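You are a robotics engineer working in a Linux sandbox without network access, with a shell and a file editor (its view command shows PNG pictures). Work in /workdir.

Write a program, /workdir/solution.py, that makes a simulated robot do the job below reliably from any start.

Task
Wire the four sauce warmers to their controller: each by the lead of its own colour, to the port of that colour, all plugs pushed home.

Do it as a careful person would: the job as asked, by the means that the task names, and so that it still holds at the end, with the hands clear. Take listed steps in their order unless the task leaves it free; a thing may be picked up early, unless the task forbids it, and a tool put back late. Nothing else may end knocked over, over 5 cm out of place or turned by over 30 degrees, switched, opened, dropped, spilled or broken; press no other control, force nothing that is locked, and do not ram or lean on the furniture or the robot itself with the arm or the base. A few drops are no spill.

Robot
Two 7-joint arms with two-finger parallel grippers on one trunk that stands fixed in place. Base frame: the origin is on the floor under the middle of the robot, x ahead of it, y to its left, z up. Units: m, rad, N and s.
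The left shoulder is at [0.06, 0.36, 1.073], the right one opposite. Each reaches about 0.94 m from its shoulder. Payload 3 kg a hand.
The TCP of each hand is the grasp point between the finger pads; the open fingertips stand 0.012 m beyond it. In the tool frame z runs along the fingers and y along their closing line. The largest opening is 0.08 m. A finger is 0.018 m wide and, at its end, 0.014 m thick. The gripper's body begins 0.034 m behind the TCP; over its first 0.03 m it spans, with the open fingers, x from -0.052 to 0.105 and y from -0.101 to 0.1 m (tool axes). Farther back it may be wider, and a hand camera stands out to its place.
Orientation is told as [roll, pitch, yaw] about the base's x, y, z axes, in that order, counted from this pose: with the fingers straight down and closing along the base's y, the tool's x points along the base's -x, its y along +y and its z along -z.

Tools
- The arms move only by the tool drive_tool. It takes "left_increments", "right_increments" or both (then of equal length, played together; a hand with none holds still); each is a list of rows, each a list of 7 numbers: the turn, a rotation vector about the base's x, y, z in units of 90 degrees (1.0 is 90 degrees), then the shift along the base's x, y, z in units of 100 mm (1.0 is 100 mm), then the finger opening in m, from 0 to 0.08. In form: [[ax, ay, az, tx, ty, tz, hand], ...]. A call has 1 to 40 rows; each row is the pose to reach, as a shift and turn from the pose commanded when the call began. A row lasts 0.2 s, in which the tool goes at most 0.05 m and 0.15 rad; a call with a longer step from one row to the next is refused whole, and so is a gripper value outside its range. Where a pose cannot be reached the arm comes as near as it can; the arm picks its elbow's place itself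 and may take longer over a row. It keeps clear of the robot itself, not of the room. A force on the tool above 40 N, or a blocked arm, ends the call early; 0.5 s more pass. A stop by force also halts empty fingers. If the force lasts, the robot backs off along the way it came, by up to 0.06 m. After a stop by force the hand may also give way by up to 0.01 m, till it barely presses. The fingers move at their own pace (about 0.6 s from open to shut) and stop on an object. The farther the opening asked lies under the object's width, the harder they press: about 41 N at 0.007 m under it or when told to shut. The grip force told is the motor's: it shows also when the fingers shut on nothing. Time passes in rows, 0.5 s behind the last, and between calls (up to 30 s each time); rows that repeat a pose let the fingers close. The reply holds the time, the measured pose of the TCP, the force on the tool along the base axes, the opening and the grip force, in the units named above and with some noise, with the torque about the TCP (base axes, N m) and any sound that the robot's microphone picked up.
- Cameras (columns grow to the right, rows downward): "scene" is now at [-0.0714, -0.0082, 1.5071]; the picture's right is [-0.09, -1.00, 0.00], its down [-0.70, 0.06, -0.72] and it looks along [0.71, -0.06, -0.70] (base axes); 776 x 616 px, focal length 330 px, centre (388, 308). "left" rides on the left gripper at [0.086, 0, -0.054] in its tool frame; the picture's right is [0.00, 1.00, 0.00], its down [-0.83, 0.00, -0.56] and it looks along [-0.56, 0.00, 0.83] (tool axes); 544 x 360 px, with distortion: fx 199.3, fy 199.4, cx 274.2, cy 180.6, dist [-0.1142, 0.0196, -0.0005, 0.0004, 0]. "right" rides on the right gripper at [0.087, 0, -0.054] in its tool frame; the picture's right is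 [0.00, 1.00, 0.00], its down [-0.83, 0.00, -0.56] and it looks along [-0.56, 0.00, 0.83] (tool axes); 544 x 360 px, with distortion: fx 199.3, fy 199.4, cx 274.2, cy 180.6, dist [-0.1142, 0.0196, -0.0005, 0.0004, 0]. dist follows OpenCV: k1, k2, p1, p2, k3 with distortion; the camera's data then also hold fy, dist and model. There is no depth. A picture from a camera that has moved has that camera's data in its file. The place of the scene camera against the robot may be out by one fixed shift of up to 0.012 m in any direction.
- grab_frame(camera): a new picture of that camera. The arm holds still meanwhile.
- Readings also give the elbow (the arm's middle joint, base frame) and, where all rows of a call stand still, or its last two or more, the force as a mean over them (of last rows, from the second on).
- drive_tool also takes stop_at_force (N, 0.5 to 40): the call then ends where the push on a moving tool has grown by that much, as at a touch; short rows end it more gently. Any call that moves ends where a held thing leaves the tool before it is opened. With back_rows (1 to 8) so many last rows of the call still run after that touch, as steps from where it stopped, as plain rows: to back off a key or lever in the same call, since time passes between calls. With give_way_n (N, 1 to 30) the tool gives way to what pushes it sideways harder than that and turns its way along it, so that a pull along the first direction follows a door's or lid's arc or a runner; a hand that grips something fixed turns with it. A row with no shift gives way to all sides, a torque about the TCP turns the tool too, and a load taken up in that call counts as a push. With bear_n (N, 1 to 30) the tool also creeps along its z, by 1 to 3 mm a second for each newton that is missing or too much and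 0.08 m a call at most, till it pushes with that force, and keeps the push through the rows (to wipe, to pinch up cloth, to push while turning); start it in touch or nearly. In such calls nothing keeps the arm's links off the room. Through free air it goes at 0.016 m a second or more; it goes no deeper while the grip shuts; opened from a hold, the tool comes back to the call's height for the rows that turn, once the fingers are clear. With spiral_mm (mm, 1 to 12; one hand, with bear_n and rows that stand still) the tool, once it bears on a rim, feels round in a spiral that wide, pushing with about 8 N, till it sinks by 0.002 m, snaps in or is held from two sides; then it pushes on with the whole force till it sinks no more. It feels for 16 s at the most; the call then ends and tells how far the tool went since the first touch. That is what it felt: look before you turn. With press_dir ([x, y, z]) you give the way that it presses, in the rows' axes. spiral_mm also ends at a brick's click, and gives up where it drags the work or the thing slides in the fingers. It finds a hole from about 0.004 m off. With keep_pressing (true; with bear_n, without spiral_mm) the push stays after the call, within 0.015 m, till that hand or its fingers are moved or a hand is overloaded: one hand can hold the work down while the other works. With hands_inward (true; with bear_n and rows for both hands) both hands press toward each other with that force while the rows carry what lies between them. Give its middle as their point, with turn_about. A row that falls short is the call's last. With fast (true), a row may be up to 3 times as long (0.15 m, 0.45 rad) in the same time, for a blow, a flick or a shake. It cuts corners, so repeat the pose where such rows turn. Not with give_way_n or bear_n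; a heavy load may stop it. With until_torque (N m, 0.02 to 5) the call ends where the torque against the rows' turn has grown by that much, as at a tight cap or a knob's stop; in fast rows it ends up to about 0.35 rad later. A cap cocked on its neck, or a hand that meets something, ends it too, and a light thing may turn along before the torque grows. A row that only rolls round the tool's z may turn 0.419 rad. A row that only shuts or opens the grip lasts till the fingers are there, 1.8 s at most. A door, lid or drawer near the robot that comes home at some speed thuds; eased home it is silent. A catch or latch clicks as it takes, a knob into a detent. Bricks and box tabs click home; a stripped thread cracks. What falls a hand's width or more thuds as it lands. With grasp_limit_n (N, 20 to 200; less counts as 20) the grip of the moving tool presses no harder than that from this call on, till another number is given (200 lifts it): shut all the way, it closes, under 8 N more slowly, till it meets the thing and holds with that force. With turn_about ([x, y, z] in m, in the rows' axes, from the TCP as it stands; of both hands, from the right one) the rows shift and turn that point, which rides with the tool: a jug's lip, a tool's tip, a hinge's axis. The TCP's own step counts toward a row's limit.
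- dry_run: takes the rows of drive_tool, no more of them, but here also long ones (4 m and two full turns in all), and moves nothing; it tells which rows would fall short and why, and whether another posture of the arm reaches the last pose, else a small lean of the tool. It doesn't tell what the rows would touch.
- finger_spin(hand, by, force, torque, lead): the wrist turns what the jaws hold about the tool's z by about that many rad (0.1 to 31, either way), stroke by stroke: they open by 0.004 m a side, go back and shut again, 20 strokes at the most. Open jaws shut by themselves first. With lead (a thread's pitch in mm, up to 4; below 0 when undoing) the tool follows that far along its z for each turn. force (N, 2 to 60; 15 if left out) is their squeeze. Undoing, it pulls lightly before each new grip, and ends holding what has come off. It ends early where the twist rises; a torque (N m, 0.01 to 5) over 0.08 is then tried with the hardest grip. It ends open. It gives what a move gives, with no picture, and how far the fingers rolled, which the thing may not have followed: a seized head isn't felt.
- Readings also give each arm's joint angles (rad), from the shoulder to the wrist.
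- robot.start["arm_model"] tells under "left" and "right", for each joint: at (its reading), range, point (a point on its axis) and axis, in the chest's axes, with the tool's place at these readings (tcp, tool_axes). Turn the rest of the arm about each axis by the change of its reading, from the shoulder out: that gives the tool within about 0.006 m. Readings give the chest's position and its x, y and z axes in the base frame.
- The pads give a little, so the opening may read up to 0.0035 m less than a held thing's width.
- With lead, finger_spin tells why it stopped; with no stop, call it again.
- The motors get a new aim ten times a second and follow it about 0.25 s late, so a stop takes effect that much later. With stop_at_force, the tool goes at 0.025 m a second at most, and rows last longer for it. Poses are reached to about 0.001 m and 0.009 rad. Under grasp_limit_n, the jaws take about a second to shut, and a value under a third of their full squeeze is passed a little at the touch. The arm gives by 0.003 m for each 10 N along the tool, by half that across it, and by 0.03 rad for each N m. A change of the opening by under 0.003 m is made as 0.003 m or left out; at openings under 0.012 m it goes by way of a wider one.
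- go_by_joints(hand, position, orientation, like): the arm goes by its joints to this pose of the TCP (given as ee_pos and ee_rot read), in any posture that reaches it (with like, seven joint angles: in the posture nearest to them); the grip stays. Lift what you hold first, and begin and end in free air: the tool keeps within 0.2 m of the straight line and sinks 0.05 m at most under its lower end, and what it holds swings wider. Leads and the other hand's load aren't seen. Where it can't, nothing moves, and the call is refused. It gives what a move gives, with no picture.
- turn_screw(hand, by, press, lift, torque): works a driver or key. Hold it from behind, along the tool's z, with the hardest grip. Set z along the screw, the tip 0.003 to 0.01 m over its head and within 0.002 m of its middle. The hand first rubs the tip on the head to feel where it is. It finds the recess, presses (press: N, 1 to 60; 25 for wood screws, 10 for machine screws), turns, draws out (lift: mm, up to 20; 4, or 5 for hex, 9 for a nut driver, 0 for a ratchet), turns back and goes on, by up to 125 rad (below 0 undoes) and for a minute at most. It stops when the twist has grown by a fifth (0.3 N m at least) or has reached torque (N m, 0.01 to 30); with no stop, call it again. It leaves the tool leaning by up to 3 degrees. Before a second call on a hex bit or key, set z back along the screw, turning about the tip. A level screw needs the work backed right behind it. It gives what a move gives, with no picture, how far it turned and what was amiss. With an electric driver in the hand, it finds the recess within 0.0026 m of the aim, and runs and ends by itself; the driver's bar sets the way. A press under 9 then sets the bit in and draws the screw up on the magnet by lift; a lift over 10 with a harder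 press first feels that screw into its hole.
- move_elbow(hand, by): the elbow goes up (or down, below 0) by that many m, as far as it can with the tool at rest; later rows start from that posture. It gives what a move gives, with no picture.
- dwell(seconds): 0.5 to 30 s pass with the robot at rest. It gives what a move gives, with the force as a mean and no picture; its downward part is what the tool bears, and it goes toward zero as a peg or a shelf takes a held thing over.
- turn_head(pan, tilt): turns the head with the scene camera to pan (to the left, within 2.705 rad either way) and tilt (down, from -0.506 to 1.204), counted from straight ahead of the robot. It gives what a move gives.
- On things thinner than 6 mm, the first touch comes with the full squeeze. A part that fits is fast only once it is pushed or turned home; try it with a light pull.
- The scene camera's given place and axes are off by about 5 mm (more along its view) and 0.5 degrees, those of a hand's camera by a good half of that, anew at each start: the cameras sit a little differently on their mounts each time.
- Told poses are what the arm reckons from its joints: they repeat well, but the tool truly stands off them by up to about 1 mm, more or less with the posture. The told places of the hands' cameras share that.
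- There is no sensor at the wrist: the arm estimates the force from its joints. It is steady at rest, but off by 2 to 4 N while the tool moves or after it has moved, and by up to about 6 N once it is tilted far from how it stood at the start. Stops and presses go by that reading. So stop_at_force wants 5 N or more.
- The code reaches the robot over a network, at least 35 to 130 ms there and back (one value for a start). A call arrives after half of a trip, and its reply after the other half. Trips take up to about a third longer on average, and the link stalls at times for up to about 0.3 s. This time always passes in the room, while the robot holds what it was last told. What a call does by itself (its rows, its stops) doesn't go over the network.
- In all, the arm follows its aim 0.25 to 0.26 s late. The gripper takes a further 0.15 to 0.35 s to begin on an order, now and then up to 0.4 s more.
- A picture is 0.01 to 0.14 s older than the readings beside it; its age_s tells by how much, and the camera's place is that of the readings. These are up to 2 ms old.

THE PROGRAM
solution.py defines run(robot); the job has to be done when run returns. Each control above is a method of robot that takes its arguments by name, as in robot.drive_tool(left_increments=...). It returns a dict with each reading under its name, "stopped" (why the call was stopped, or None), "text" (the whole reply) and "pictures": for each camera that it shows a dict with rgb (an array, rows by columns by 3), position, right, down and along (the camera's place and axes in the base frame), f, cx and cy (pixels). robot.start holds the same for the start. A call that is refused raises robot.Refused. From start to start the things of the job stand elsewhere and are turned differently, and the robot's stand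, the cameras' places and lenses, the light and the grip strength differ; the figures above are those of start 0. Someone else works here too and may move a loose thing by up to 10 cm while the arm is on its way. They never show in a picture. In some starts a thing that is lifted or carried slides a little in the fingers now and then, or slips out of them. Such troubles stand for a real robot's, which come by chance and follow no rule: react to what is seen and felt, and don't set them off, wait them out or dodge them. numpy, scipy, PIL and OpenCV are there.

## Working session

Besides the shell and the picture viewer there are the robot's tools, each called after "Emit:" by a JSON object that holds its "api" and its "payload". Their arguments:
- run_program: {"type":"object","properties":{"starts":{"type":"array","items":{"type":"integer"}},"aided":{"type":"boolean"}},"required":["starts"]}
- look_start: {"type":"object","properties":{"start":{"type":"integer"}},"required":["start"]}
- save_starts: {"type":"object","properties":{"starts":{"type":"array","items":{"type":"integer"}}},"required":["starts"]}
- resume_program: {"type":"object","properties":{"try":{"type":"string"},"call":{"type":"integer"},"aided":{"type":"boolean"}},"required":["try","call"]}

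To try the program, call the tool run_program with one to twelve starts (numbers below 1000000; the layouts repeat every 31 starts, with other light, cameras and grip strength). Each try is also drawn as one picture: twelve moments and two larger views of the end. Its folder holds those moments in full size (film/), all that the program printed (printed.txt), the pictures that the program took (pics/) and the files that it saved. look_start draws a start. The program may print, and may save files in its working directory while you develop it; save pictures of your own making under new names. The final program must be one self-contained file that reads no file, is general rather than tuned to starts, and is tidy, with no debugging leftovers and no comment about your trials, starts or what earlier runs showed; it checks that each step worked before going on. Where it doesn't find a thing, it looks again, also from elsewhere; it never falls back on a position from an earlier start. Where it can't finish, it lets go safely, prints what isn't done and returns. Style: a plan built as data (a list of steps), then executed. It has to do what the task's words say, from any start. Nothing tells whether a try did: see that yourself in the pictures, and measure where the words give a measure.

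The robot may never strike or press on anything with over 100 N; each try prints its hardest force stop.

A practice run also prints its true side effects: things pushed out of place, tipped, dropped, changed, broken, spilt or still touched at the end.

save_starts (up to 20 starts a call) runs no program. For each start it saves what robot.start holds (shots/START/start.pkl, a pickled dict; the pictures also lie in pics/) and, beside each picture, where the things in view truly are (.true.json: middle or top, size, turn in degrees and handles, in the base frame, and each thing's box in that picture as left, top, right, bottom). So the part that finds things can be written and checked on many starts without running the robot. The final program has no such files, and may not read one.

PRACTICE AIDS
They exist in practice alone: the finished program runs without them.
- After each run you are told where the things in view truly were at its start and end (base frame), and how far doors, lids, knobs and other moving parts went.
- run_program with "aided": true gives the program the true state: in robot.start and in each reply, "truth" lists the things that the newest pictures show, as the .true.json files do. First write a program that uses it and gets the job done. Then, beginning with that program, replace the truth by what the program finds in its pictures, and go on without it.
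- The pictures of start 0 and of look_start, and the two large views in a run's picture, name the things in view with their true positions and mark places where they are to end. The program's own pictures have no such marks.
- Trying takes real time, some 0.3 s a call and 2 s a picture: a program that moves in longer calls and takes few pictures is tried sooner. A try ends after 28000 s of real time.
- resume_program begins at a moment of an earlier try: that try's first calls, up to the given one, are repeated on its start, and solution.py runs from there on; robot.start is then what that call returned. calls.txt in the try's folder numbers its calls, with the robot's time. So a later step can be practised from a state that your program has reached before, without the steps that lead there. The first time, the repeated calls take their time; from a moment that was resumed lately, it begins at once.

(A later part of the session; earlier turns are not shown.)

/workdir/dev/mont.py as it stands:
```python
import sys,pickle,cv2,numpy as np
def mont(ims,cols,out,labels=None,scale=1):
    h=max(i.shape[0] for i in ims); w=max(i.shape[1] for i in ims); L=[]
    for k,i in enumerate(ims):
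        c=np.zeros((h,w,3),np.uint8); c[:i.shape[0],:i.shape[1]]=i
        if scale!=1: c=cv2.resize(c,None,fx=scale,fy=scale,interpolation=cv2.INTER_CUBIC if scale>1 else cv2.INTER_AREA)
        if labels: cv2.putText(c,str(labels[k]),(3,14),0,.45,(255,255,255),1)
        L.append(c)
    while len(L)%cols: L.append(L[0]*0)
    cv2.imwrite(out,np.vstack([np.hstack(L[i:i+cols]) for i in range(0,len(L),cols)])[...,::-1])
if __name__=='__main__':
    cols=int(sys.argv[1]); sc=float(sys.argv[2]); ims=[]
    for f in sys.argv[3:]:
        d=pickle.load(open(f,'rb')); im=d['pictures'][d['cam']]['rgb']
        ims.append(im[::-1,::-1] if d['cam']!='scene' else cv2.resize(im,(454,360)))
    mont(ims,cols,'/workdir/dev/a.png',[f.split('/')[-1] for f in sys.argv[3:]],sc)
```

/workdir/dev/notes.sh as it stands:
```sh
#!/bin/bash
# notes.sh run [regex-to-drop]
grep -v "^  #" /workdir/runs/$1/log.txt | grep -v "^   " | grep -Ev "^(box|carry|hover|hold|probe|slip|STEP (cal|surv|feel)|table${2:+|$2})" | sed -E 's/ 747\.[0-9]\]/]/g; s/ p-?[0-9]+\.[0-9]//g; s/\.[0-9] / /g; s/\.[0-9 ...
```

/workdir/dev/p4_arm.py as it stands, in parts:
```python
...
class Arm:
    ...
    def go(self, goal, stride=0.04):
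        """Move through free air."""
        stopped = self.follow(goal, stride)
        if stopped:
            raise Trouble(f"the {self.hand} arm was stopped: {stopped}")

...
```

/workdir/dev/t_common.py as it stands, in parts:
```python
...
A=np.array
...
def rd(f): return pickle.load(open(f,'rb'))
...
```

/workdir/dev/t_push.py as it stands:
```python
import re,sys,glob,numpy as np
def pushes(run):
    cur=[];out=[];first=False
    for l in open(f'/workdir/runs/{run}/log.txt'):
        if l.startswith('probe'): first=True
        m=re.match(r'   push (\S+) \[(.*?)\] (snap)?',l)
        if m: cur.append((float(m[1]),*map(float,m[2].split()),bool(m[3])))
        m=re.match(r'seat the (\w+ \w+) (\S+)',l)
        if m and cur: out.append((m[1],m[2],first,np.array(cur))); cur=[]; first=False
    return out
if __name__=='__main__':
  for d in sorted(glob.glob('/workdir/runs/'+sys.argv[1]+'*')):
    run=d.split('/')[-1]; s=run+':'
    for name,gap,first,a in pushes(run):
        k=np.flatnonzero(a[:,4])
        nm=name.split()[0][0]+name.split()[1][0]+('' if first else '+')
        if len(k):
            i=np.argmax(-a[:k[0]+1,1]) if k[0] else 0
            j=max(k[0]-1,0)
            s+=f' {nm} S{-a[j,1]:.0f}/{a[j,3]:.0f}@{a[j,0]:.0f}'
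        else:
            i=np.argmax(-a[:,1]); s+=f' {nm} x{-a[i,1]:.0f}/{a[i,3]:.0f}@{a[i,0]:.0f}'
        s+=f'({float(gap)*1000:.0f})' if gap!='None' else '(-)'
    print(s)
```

Emit:
{"api": "run_program", "payload": {"starts": [5,9,3,7], "aided": true}}

```text
start 5: the program ran to its end; ended at 1162 s after 590 calls; force stops 0; side effects: none; picture: runs/019_start5/film.png
truly, at the start (base frame, m): red lead middle [0.599, -0.232, 0.743]; red plug middle [0.594, -0.072, 0.746], turned 36.0 degrees; red plug middle [0.623, -0.095, 0.746], turned 9.0 degrees; yellow lead middle [0.641, 0.227, 0.742]; yellow plug middle [0.695, 0.085, 0.746], turned 121.0 degrees; yellow plug middle [0.733, 0.108, 0.746], turned -174.0 degrees; green lead middle [0.662, -0.169, 0.743]; green plug middle [0.671, -0.02, 0.746], turned -177.0 degrees; green plug middle [0.715, -0.027, 0.746], turned 129.0 degrees; blue lead middle [0.668, 0.318, 0.743]; blue plug middle [0.67, 0.16, 0.748], turned 1.0 degrees; blue plug middle [0.725, 0.183, 0.746], turned -97.0 degrees; pesto warmer middle [0.829, -0.082, 0.808], turned -88.0 degrees; cream warmer middle [0.869, -0.267, 0.808], turned -107.0 degrees; curry warmer middle [0.837, 0.284, 0.808], turned -83.0 degrees
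truly, at the end (base frame, m): red lead middle [0.679, 0.232, 0.758]; red plug middle [0.781, 0.435, 0.774], turned -42.0 degrees; red plug middle [0.77, 0.113, 0.774], turned 22.0 degrees; yellow lead middle [0.657, 0.157, 0.752]; yellow plug middle [0.759, 0.275, 0.774], turned -92.0 degrees; yellow plug middle [0.766, 0.157, 0.774], turned -113.0 degrees; green lead middle [0.663, 0.039, 0.758]; green plug middle [0.751, -0.086, 0.774], turned 82.0 degrees; green plug middle [0.778, 0.025, 0.774], turned 21.0 degrees; blue lead middle [0.687, -0.036, 0.755]; blue plug middle [0.793, -0.243, 0.774], turned 150.0 degrees; blue plug middle [0.774, 0.069, 0.774], turned -115.0 degrees
home: 8

start 9: the program ran to its end; ended at 1132 s after 587 calls; force stops 0; side effects: sw red lead is still touched; sw yellow lead is still touched; sw green lead is still touched; picture: runs/019_start9/film.png
truly, at the start (base frame, m): red lead middle [0.575, -0.273, 0.742]; red plug middle [0.617, -0.128, 0.746], turned -14.0 degrees; red plug middle [0.657, -0.146, 0.746], turned -17.0 degrees; yellow lead middle [0.7, 0.199, 0.743]; yellow plug middle [0.627, 0.068, 0.746], turned -136.0 degrees; yellow plug middle [0.668, 0.051, 0.746], turned 167.0 degrees; green lead middle [0.699, -0.206, 0.742]; green plug middle [0.671, -0.055, 0.746], turned 103.0 degrees; green plug middle [0.714, -0.061, 0.746], turned 64.0 degrees; blue lead middle [0.746, 0.3, 0.744]; blue plug middle [0.692, 0.157, 0.746], turned -90.0 degrees; blue plug middle [0.739, 0.151, 0.746], turned 148.0 degrees; pesto warmer middle [0.807, -0.142, 0.808], turned -91.0 degrees; curry warmer middle [0.839, 0.241, 0.808], turned -87.0 degrees; gravy warmer middle [0.828, 0.401,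 0.808], turned -73.0 degrees; cream warmer middle [0.873, -0.308, 0.808], turned -103.0 degrees
truly, at the end (base frame, m): red lead middle [0.618, 0.142, 0.77]; red plug middle [0.705, 0.107, 0.773], turned -83.0 degrees; red plug middle [0.615, 0.226, 0.758], turned 171.0 degrees; yellow lead middle [0.603, 0.215, 0.749]; yellow plug middle [0.759, 0.245, 0.774], turned -134.0 degrees; yellow plug middle [0.715, 0.15, 0.774], turned 158.0 degrees; green lead middle [0.623, 0.011, 0.772]; green plug middle [0.728, -0.139, 0.774], turned -80.0 degrees; green plug middle [0.696, 0.02, 0.774], turned -24.0 degrees; blue lead middle [0.646, -0.041, 0.772]; blue plug middle [0.702, 0.063, 0.774], turned -136.0 degrees; warmer controller middle [0.779, 0.074, 0.771], turned -98.0 degrees; curry warmer middle [0.839, 0.245, 0.808], turned -90.0 degrees; gravy warmer middle [0.828, 0.4, 0.808], turned -73.0 degrees; pesto warmer middle [0.807, -0.141, 0.808], turned -92.0 degrees
abort troubles

start 3: the program ran to its end; ended at 871 s after 461 calls; force stops 1, the hardest at 40 N; side effects: none; picture: runs/019_start3/film.png
truly, at the start (base frame, m): red lead middle [0.58, -0.224, 0.742]; red plug middle [0.576, -0.073, 0.746], turned -18.0 degrees; red plug middle [0.62, -0.079, 0.746], turned -3.0 degrees; yellow lead middle [0.529, 0.227, 0.717]; yellow plug middle [0.591, 0.095, 0.747], turned -57.0 degrees; yellow plug middle [0.627, 0.122, 0.746], turned -110.0 degrees; green lead middle [0.695, -0.243, 0.742]; green plug middle [0.675, -0.094, 0.746], turned -156.0 degrees; green plug middle [0.719, -0.094, 0.746], turned -1.0 degrees; blue lead middle [0.69, 0.144, 0.742]; blue plug middle [0.624, 0.008, 0.746], turned 124.0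 degrees; blue plug middle [0.666, -0.005, 0.746], turned -4.0 degrees; pesto warmer middle [0.847, -0.235, 0.808], turned -84.0 degrees; curry warmer middle [0.86, 0.141, 0.808], turned -87.0 degrees; cream warmer middle [0.857, -0.379, 0.808], turned -86.0 degrees; gravy warmer middle [0.852, 0.284, 0.808], turned -91.0 degrees
truly, at the end (base frame, m): red lead middle [0.694, 0.08, 0.775]; red plug middle [0.772, 0.286, 0.774], turned 24.0 degrees; red plug middle [0.762, -0.029, 0.774], turned -27.0 degrees; yellow lead middle [0.624, 0.075, 0.751]; yellow plug middle [0.756, 0.014, 0.773], turned -129.0 degrees; yellow plug middle [0.781, 0.136, 0.774], turned -119.0 degrees; green lead middle [0.625, -0.193, 0.753]; green plug middle [0.773, -0.117, 0.774], turned -24.0 degrees; green plug middle [0.767, -0.239, 0.774], turned 16.0 degrees; blue lead middle [0.715, -0.122, 0.774]; blue plug middle [0.78, -0.343, 0.774], turned -134.0 degrees; blue plug middle [0.767, -0.072, 0.774], turned 115.0 degrees
home: 8

start 7: the program ran to its end; ended at 604 s after 327 calls; force stops 1, the hardest at 40 N; side effects: sw yellow lead a on the floor; sw yellow lead b on the floor; picture: runs/019_start7/film.png
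truly, at the start (base frame, m): red lead middle [0.617, -0.242, 0.743]; red plug middle [0.558, -0.101, 0.746], turned 27.0 degrees; red plug middle [0.595, -0.096, 0.746], turned 54.0 degrees; yellow lead middle [0.504, 0.264, 0.739]; yellow plug middle [0.547, 0.119, 0.746], turned -134.0 degrees; yellow plug middle [0.587, 0.138, 0.746], turned -155.0 degrees; green lead middle [0.65, -0.158, 0.743]; green plug middle [0.624, -0.012, 0.746], turned 175.0 degrees; green plug middle [0.667, -0.006, 0.746], turned 88.0 degrees; blue lead middle [0.688, 0.35, 0.742]; blue plug middle [0.678, 0.2, 0.746], turned 113.0 degrees; blue plug middle [0.722, 0.203, 0.746], turned 78.0 degrees; pesto warmer middle [0.791, -0.138, 0.808], turned -91.0 degrees; gravy warmer middle [0.773, 0.39, 0.808], turned -85.0 degrees; curry warmer middle [0.827, 0.232, 0.808], turned -89.0 degrees; cream warmer middle [0.816, -0.275, 0.808], turned -96.0 degrees
truly, at the end (base frame, m): red lead middle [0.609, -0.238, 0.743]; red plug middle [0.555, -0.103, 0.746], turned 50.0 degrees; red plug middle [0.583, -0.088, 0.746], turned 113.0 degrees; yellow lead middle [0.444, 0.093, 0.003]; yellow plug middle [0.293, 0.118, 0.006], turned -177.0 degrees; yellow plug middle [0.305, 0.129, 0.006], turned 171.0 degrees; green lead middle [0.616, -0.137, 0.754]; green plug middle [0.712, -0.138, 0.774], turned 81.0 degrees; green plug middle [0.691, -0.013, 0.774], turned 86.0 degrees; blue lead middle [0.597, -0.102, 0.753]; blue plug middle [0.737, -0.268, 0.774], turned -120.0 degrees; blue plug middle [0.694, 0.031, 0.774], turned -114.0 degrees; gravy warmer middle [0.762, 0.341, 0.808], turned -57.0 degrees; cream warmer middle [0.816, -0.275, 0.808], turned -96.0 degrees; curry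 warmer middle [0.831, 0.222, 0.808], turned -82.0 degrees; pesto warmer middle [0.791, -0.138, 0.808], turned -90.0 degrees
abort troubles
```

```bash
cd /workdir/dev; python3 t_push.py 019; ./notes.sh 019_start7 | sed -n '/STEP connect the blue port/,$p'; python3 seq.py 019_start7:0:999:12
```

```text
019_start3: gw S4/3@5(0) gp S4/1@7(1) bp S6/-2@5(1) bw S3/-1@8(0) yw x6/-0@7(3) yw+ S3/1@6(2) yp S0/-1@6(2) rp S4/-1@3(2) rw S5/-0@8(1)
019_start5: gw S3/-1@6(1) gp S3/1@5(1) bp S5/2@5(0) bw S0/-3@8(0) yw S4/3@2(1) yp S2/2@4(2) rp S5/1@6(2) rw S2/0@4(1)
019_start7: gw S0/0@6(1) gp S4/2@6(0) bp S1/1@5(1) bw S5/-1@9(1)
019_start9: gw S4/1@6(1) gp S2/4@6(0) bp S4/-4@13(1) bw S6/1@6(1) yw S5/-0@8(2) yp S1/1@8(2) rp S8/0@8(1)
STEP connect the blue port @127 p28
fetch the blue port blue[721 202 746] y274 blue[677 198 746] y276 | way blue[677 198 746] y276 @135 p31
take blue[677 198 746] y276 0.3450 left G(a0 u0.00 t0.30 r0.23 c1 e0) @136 p31
put blue[594 213 746] y2 0.0000 0.0000 @143 p32
fetch the blue port blue[721 202 746] y274 blue[596 202 746] y331 | way @156 p35
take blue[721 202 746] y274 1.8636 left G(a-5 u-0.45 t0.00 r0.23 c1 e0) @157 p35
haul stop [0 0 -3] 0.0119 @165 p36
haul stop [2 2 -3] 0.0119 @167 p36
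haul stop [-1. -0 1] 0.0119 @168 p36
haul stop [-1 1 -1] 0.0119 @169 p36
haul stop [-0 1 -0] 0.0119 @170 p36
haul stop [-0 1 0] 0.0119 @171 p36
haul stop [-0 4 -1] 0.0119 @172 p36
TROUBLE the blue port the blue plug slipped out of the fingers @173 p36
fetch the blue port blue[669 148 746] y269 blue[594 177 746] y336 | way blue[594 177 746] y336 @183 p39
take blue[594 177 746] y336 0.9134 left G(a-5 u0.00 t0.30 r0.00 c5 e0) @186 p40
put blue[598 222 746] y4 0.0533 0.0107 @193 p41
fetch the blue port blue[669 148 746] y268 blue[592 201 746] y351 | way @206 p44
take blue[669 148 746] y268 0.3450 left G(a0 u0.00 t0.30 r0.23 c1 e0) @207 p44
haul stop [1 2. -0] 0.0119 @215 p45
haul stop [0 3 -2] 0.0119 @216 p45
haul stop [0 1 -1] 0.0119 @217 p45
haul stop [1 2 -0] 0.0119 @218 p45
haul stop [0 5 -1] 0.0119 @219 p45
seat the blue port 0.0008 True @242 p48
STEP connect the blue warmer @242 p48
fetch the blue warmer blue[582 185 746] y334 | way @250 p51
take blue[582 185 746] y334 0.5940 right G(a-5 u0.00 t0.30 r0.00 c5 e0) @252 p51
seat the blue warmer 0.0011 True @285 p55
STEP connect the yellow port @285 p55
fetch the yellow port yellow[526. 50 746] y303 yellow[509 48 746] y-42 | way yellow[509 48 746] y-42 @293 p58
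take yellow[526. 50 746] y303 2.9353 left G(a10 u0.45 t0.30 r0.00 c5 e0) @294 p58
opening 0.0000 @301 p59
TROUBLE the yellow port the fingers didn't shut on the yellow plug @302 p59
TROUBLE the yellow port found no loose yellow plug @311 p63
TROUBLE the yellow port found no loose yellow plug @319 p67
TROUBLE the yellow port found no loose yellow plug @327 p71
```

View /workdir/dev/a.png

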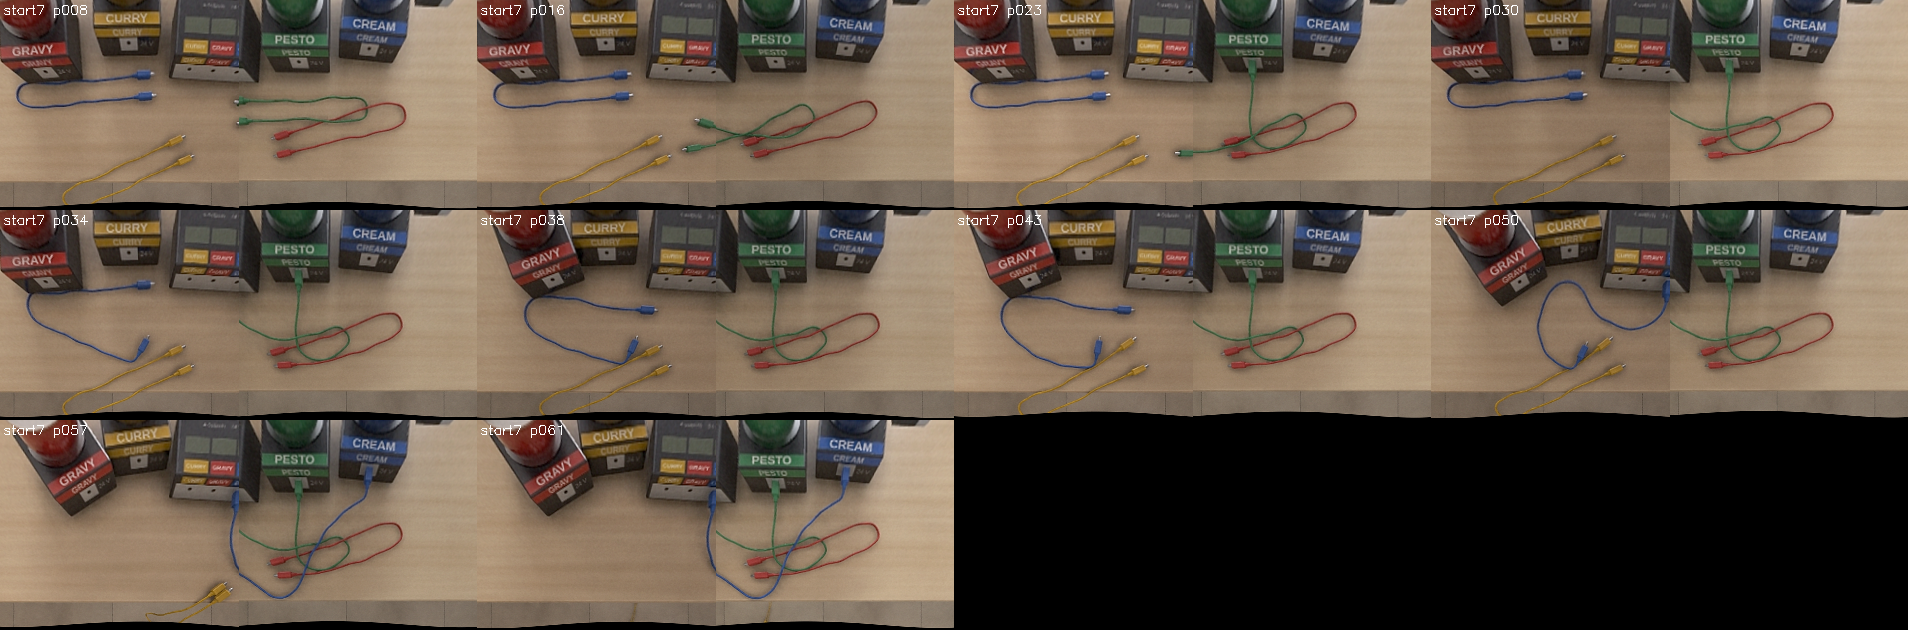

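```bash
cd /workdir/dev && ./notes.sh 019_start9 | sed -n '/STEP connect the blue port/,$p' | cut -c1-150; python3 seq.py 019_start9:30:999:20
```

```text
STEP connect the blue port @147 p31
fetch the blue port blue[738 150 746] y261 blue[690 156 746] y255 | way blue[690 156 746] y255 yellow[666 50 746] y251 @155 p34
take blue[690 156 746] y255 1.0565 left G(a-5 u0.00 t0.15 r0.12 c5 e0) @156 p34
put blue[622 171 746] y-6 0.0000 0.0002 @163 p35
fetch the blue port blue[738 150 746] y260 blue[609 138. 746] y301 | way yellow[666 50 746] y250 @176 p38
take yellow[667. 51 746] y250 0.5308 left G(a0 u0.00 t0.15 r0.12 c1 e0) @179 p39
put yellow[609 6 746] y-34 0.0243 0.0000 @186 p40
fetch the blue port blue[724 153 746] y256 blue[609 138 746] y299 | way @200 p43
take blue[724 153 746] y256 0.9994 left G(a0 u0.45 t0.15 r0.23 c1 e0) @201 p43
seat the blue port 0.0006 True @235 p47
STEP connect the blue warmer @235 p47
fetch the blue warmer blue[566 146. 746] y324 | way @243 p50
straighten [0 -0 -0 2 -0 0 0] [-0. -0 -0 2 -0 0 -0] @244 p50
take blue[566 146. 746] y324 0.0000 right G(a0 u0.00 t0.30 r0.00 c1 e0) @246 p50
seat the blue warmer 0.0010 True @281 p54
STEP connect the yellow warmer @281 p54
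fetch the yellow warmer yellow[612 -26 746] y257 | way @289 p57
take yellow[612 -26 746] y257 4.1223 left G(a0 u0.00 t0.30 r0.23 c1 e-34) @291 p57
tow 0.8677 left P[656. 99. 751.] y428 t0.00 r0.00 27 P[602. 301. 763.] y428 t0.00 r0.00 @292 p57
pinched 0.0021 @296 p57
fetch the yellow warmer yellow[657. 144 746] y281 yellow[603 162 746] y292 | way @309 p60
take yellow[657. 144 746] y281 0.1579 left G(a0 u0.00 t0.30 r0.00 c1 e0) @310 p60
seat the yellow warmer 0.0020 True @341 p64
STEP connect the yellow port @341 p64
fetch the yellow port yellow[602 147. 746] y285 | way @349 p67
take yellow[602 147. 746] y285 0.1506 left G(a0 u0.00 t0.30 r0.00 c1 e0) @350 p67
seat the yellow port 0.0017 True @380 p71
STEP connect the red port @380 p71
fetch the red port red[642 -79 746] y5 red[627 -55. 746] y29 | way @388 p74
take red[642 -79 746] y5 1.7523 left G(a10 u-0.45 t0.30 r0.00 c1 e0) @390 p74
put red[624 -179 746] y-21 0.0000 0.0000 @397 p75
fetch the red port red[633 -164 746] y327 | way @410 p78
take red[633 -164 746] y327 2.0730 left G(a0 u0.00 t0.30 r0.00 c5 e0) @412 p78
haul stop [0 0 -3] 0.0127 @420 p79
haul stop [2 -1 -2] 0.0127 @422 p79
haul stop [2 -1 -2] 0.0125 @423 p79
haul stop [1 -2 -2] 0.0135 @424 p79
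haul stop [2 -4 -2] 0.0135 @425 p79
haul stop [2. -1 -2] 0.0133 @426 p79
haul stop [3 -1 -3] 0.0133 @427 p79
haul stop [2 -4 -2] 0.0130 @428 p79
haul stop [1 -4 -2] 0.0130 @429 p79
TROUBLE the red port the left hand or its lead is caught @430 p79
put red[676 -68. 746] y-21 0.0057 0.0000 @430 p79
fetch the red port red[688. -78 746] y-0 red[689 15. 746] y19 | way @443 p82
take red[688. -78 746] y-0 0.0000 left G(a0 u0.00 t0.30 r0.00 c1 e0) @445 p82
seat the red port 0.0014 True @515 p86
STEP connect the red warmer @515 p86
fetch the red warmer red[713 65 746] y20 | way @523 p89
take red[713 65 746] y20 1.1021 left G(a-10 u0.00 t0.30 r0.00 c5 e0) @524 p89
haul stop [1 -0 -2] 0.0117 @533 p90
haul stop [1 -1 -1] 0.0117 @534 p90
haul stop [0 -0 -2] 0.0117 @535 p90
haul stop [1 -1 -2. ] 0.0117 @536 p90
haul stop [1 -1 -2. ] 0.0117 @537 p90
haul stop [1 -5 -2] 0.0117 @538 p90
haul stop [2 -5 -4] 0.0117 @539 p90
haul stop [2 -4 -4] 0.0117 @540 p90
TROUBLE the red warmer the left hand or its lead is caught @541 p90
put red[704 313 746] y18 0.0052 0.0000 @541 p90
haul stop [1 -3. -2] 0.0117 @543 p90
haul stop [2 -2 -5. ] 0.0117 @544 p90
haul stop [3 -4 -2] 0.0117 @545 p90
haul stop [2 -5 -3] 0.0117 @546 p90
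haul stop [2 -6 -3. ] 0.0117 @547 p90
haul stop [2 -4 -4] 0.0117 @548 p90
haul stop [2 -5. -3] 0.0117 @549 p90
haul stop [2 -3 -3] 0.0117 @550 p90
TROUBLE the red warmer the left arm fell short @557 p90
fetch the red warmer red[710. 110 746] y-9 | way @564 p93
take red[710. 110 746] y-9 1.2682 left G(a-10 u0.22 t0.30 r0.00 c5 e0) @565 p93
TROUBLE the red warmer the red plug isn't where it was @569 p94
fetch the red warmer red[609 205 746] y70 | way @577 p97
take red[609 205 746] y70 2.0200 left G(a0 u0.00 t0.30 r-0.12 c1 e-34) @578 p97
opening 0.0065 @586 p98
TROUBLE the red warmer the fingers didn't shut on the red plug @587 p98
```

View /workdir/dev/a.png

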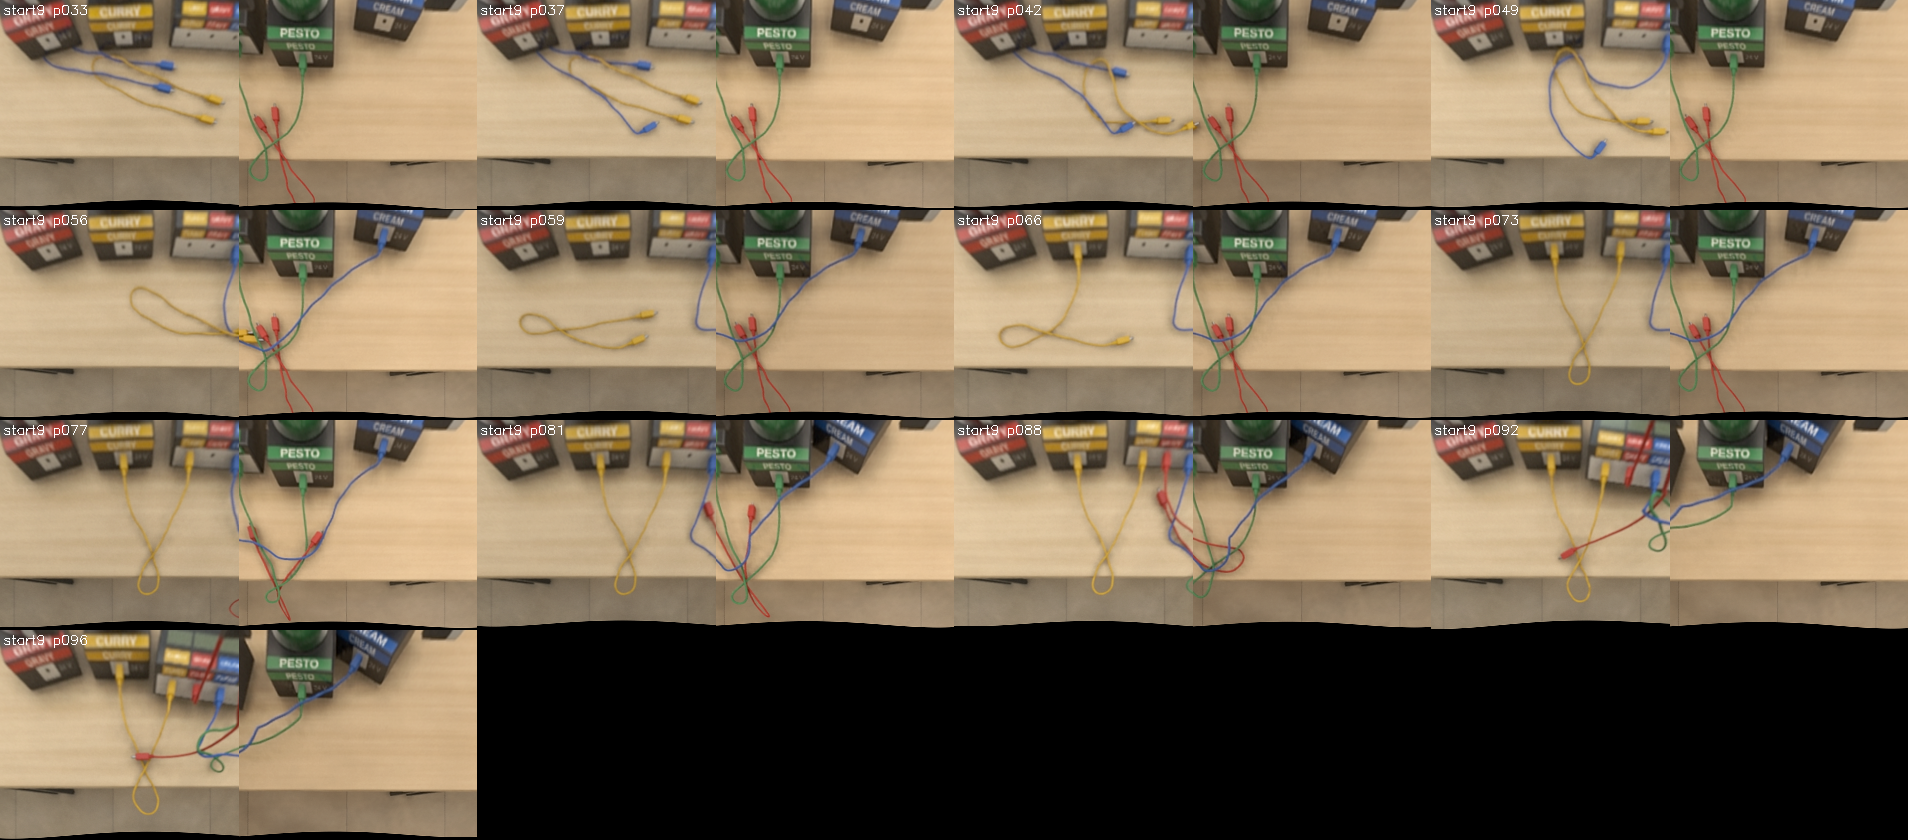

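```bash
cd /workdir/dev
grep -c "haul stop" ../runs/019_start[35]/log.txt ../runs/016_start[059]/log.txt; python3 - <<'EOF'
from t_common import *
ims=[];lab=[]
X,Y=np.meshgrid(np.arange(.92,.42,-.0036),np.arange(.85,-.85,-.0036),indexing='ij'); P=np.dstack([X,Y,0*X+.742])
for s in range(31):
    p=rd(f'/workdir/shots/{s}/start.pkl')['pictures']['scene']
    d=P-A(p['position']); z=d@p['along']; u=p['cx']+p['f']*(d@p['right'])/z; v=p['cy']+p['f']*(d@p['down'])/z
    ims.append(cv2.remap(p['rgb'],u.astype(np.float32),v.astype(np.float32),cv2.INTER_CUBIC)); lab.append(s)
mont(ims,4,'a.png',lab)
EOF
```

```text
../runs/019_start3/log.txt:6
../runs/019_start5/log.txt:0
../runs/016_start0/log.txt:0
../runs/016_start5/log.txt:0
../runs/016_start9/log.txt:1
```

View /workdir/dev/a.png

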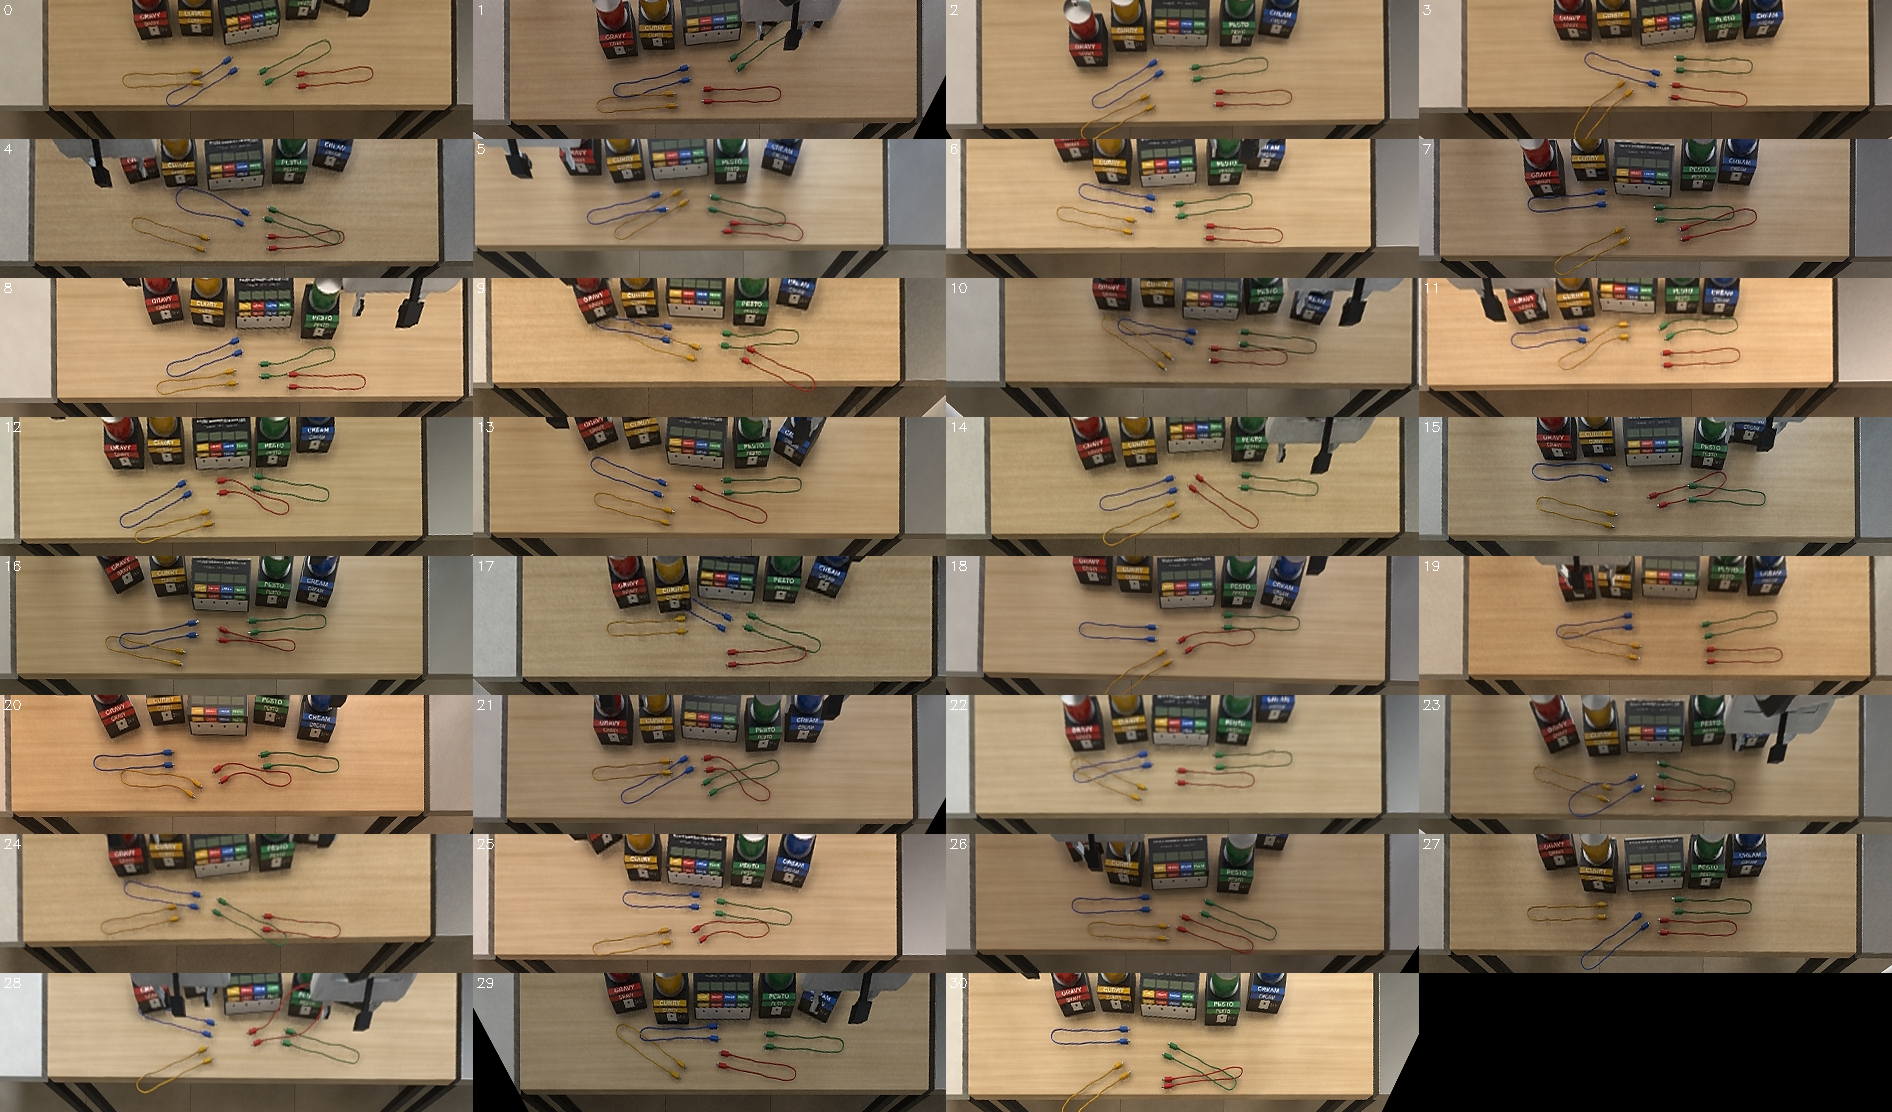

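```bash
cd /workdir/dev && ./notes.sh 019_start3 | grep -B3 -A1 "haul stop" | cut -c1-130; sed -n '/^  #16[4-9] /p;/^  #17[0-3] /p' ../runs/019_start7/log.txt | cut -c1-250; python3 seq.py 019_start3:0:999:12 019_start5:40:999:12
```

```text
take red[628 -110 746] y50 2.9642 left G(a-10 u0.00 t0.30 r0.00 c5 e0) @280 p54
TROUBLE the red port the red plug isn't properly in the fingers @293 p57
put red[707 75 746] y7 0.0074 0.0000 @293 p57
haul stop [0 -8 -1] 0.0120 @295 p57
haul stop [0 -3 -2] 0.0120 @296 p57
haul stop [0 -6 -2] 0.0120 @297 p57
haul stop [1 -7 -3] 0.0120 @298 p57
haul stop [1 -7 -2] 0.0120 @299 p57
fetch the red port red[699 -98. 746] y62 | way @313 p60
--
rake P[737. 37. 760.] y35 t0.30 r-0.17 0.0010 @376 p73
fetch the red warmer red[702 -9 746] y10 | way @389 p76
take red[702 -9 746] y10 1.6913 left G(a-10 u0.00 t0.30 r0.00 c5 e0) @391 p76
haul stop [1 -0 -0] 0.0120 @400 p77
seat the red warmer 0.0014 True @425 p80
  #164 [314.5 3s] l2 [0.7184, 0.2092, 0.7607] [0.224, -0.002, -1.948] F [-0.1, 1.4, 1.9] op 0.0122   ['stops so far: 1, the hardest at 40 N']
  #165 [318.6 15s] l4 [0.7178, 0.2104, 0.8295] [0.218, -0.007, -1.944] F [0.7, 0.9, -3.9] op 0.0119 {'stop_at_force': 10.0} stopped in row 4 (left hand): the force on the tool changed by as much as was asked; the commanded pose now lies on the row's 
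  #166 [319.6 3s] l1 [0.7186, 0.209, 0.8355] [0.225, 0.004, -1.948] F [0.5, 3.6, -6.9] op 0.0119 {'stop_at_force': 10.0}  ['stops so far: 1, the hardest at 40 N']
  #167 [321.9 8s] l15 [0.7073, 0.1825, 0.8345] [0.192, 0.012, -1.606] F [2.4, 2.6, -3.5] op 0.0119 {'stop_at_force': 10.0} stopped in row 4 (left hand): the force on the tool changed by as much as was asked; the commanded pose now lies on the row's l
  #168 [323.2 4s] l13 [0.703, 0.1769, 0.8341] [0.18, 0.016, -1.522] F [-1.0, -0.6, 1.9] op 0.0119 {'stop_at_force': 10.0} stopped in row 2 (left hand): the force on the tool changed by as much as was asked; the commanded pose now lies on the row's li
  #169 [325.0 6s] l12 [0.696, 0.1636, 0.8322] [0.154, 0.023, -1.328] F [-1.5, 1.6, -1.4] op 0.0119 {'stop_at_force': 10.0} stopped in row 3 (left hand): the force on the tool changed by as much as was asked; the commanded pose now lies on the row's l
  #170 [326.4 5s] l10 [0.693, 0.1613, 0.8308] [0.148, 0.03, -1.232] F [-0.1, 1.1, -0.2] op 0.0119 {'stop_at_force': 10.0} stopped in row 2 (left hand): the force on the tool changed by as much as was asked; the commanded pose now lies on the row's li
  #171 [327.7 4s] l10 [0.6905, 0.1589, 0.8295] [0.15, 0.033, -1.166] F [-0.1, 1.7, 0.7] op 0.0119 {'stop_at_force': 10.0} stopped in row 2 (left hand): the force on the tool changed by as much as was asked; the commanded pose now lies on the row's li
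  #172 [329.0 4s] l9 [0.6872, 0.1577, 0.8279] [0.145, 0.038, -1.092] F [-0.1, 4.2, -1.1] op 0.0119 {'stop_at_force': 10.0} stopped in row 2 (left hand): the force on the tool changed by as much as was asked; the commanded pose now lies on the row's l
  #173 [330.2 3s] l9 [0.6811, 0.1364, 0.8306] [0.122, 0.031, -0.939] F [0.4, -0.7, 1.1] op 0.0 {'stop_at_force': 10.0} stopped in row 2 (left hand): the held thing left the tool; the commanded pose is now the measured one ['stops so far: 1, the harde
```

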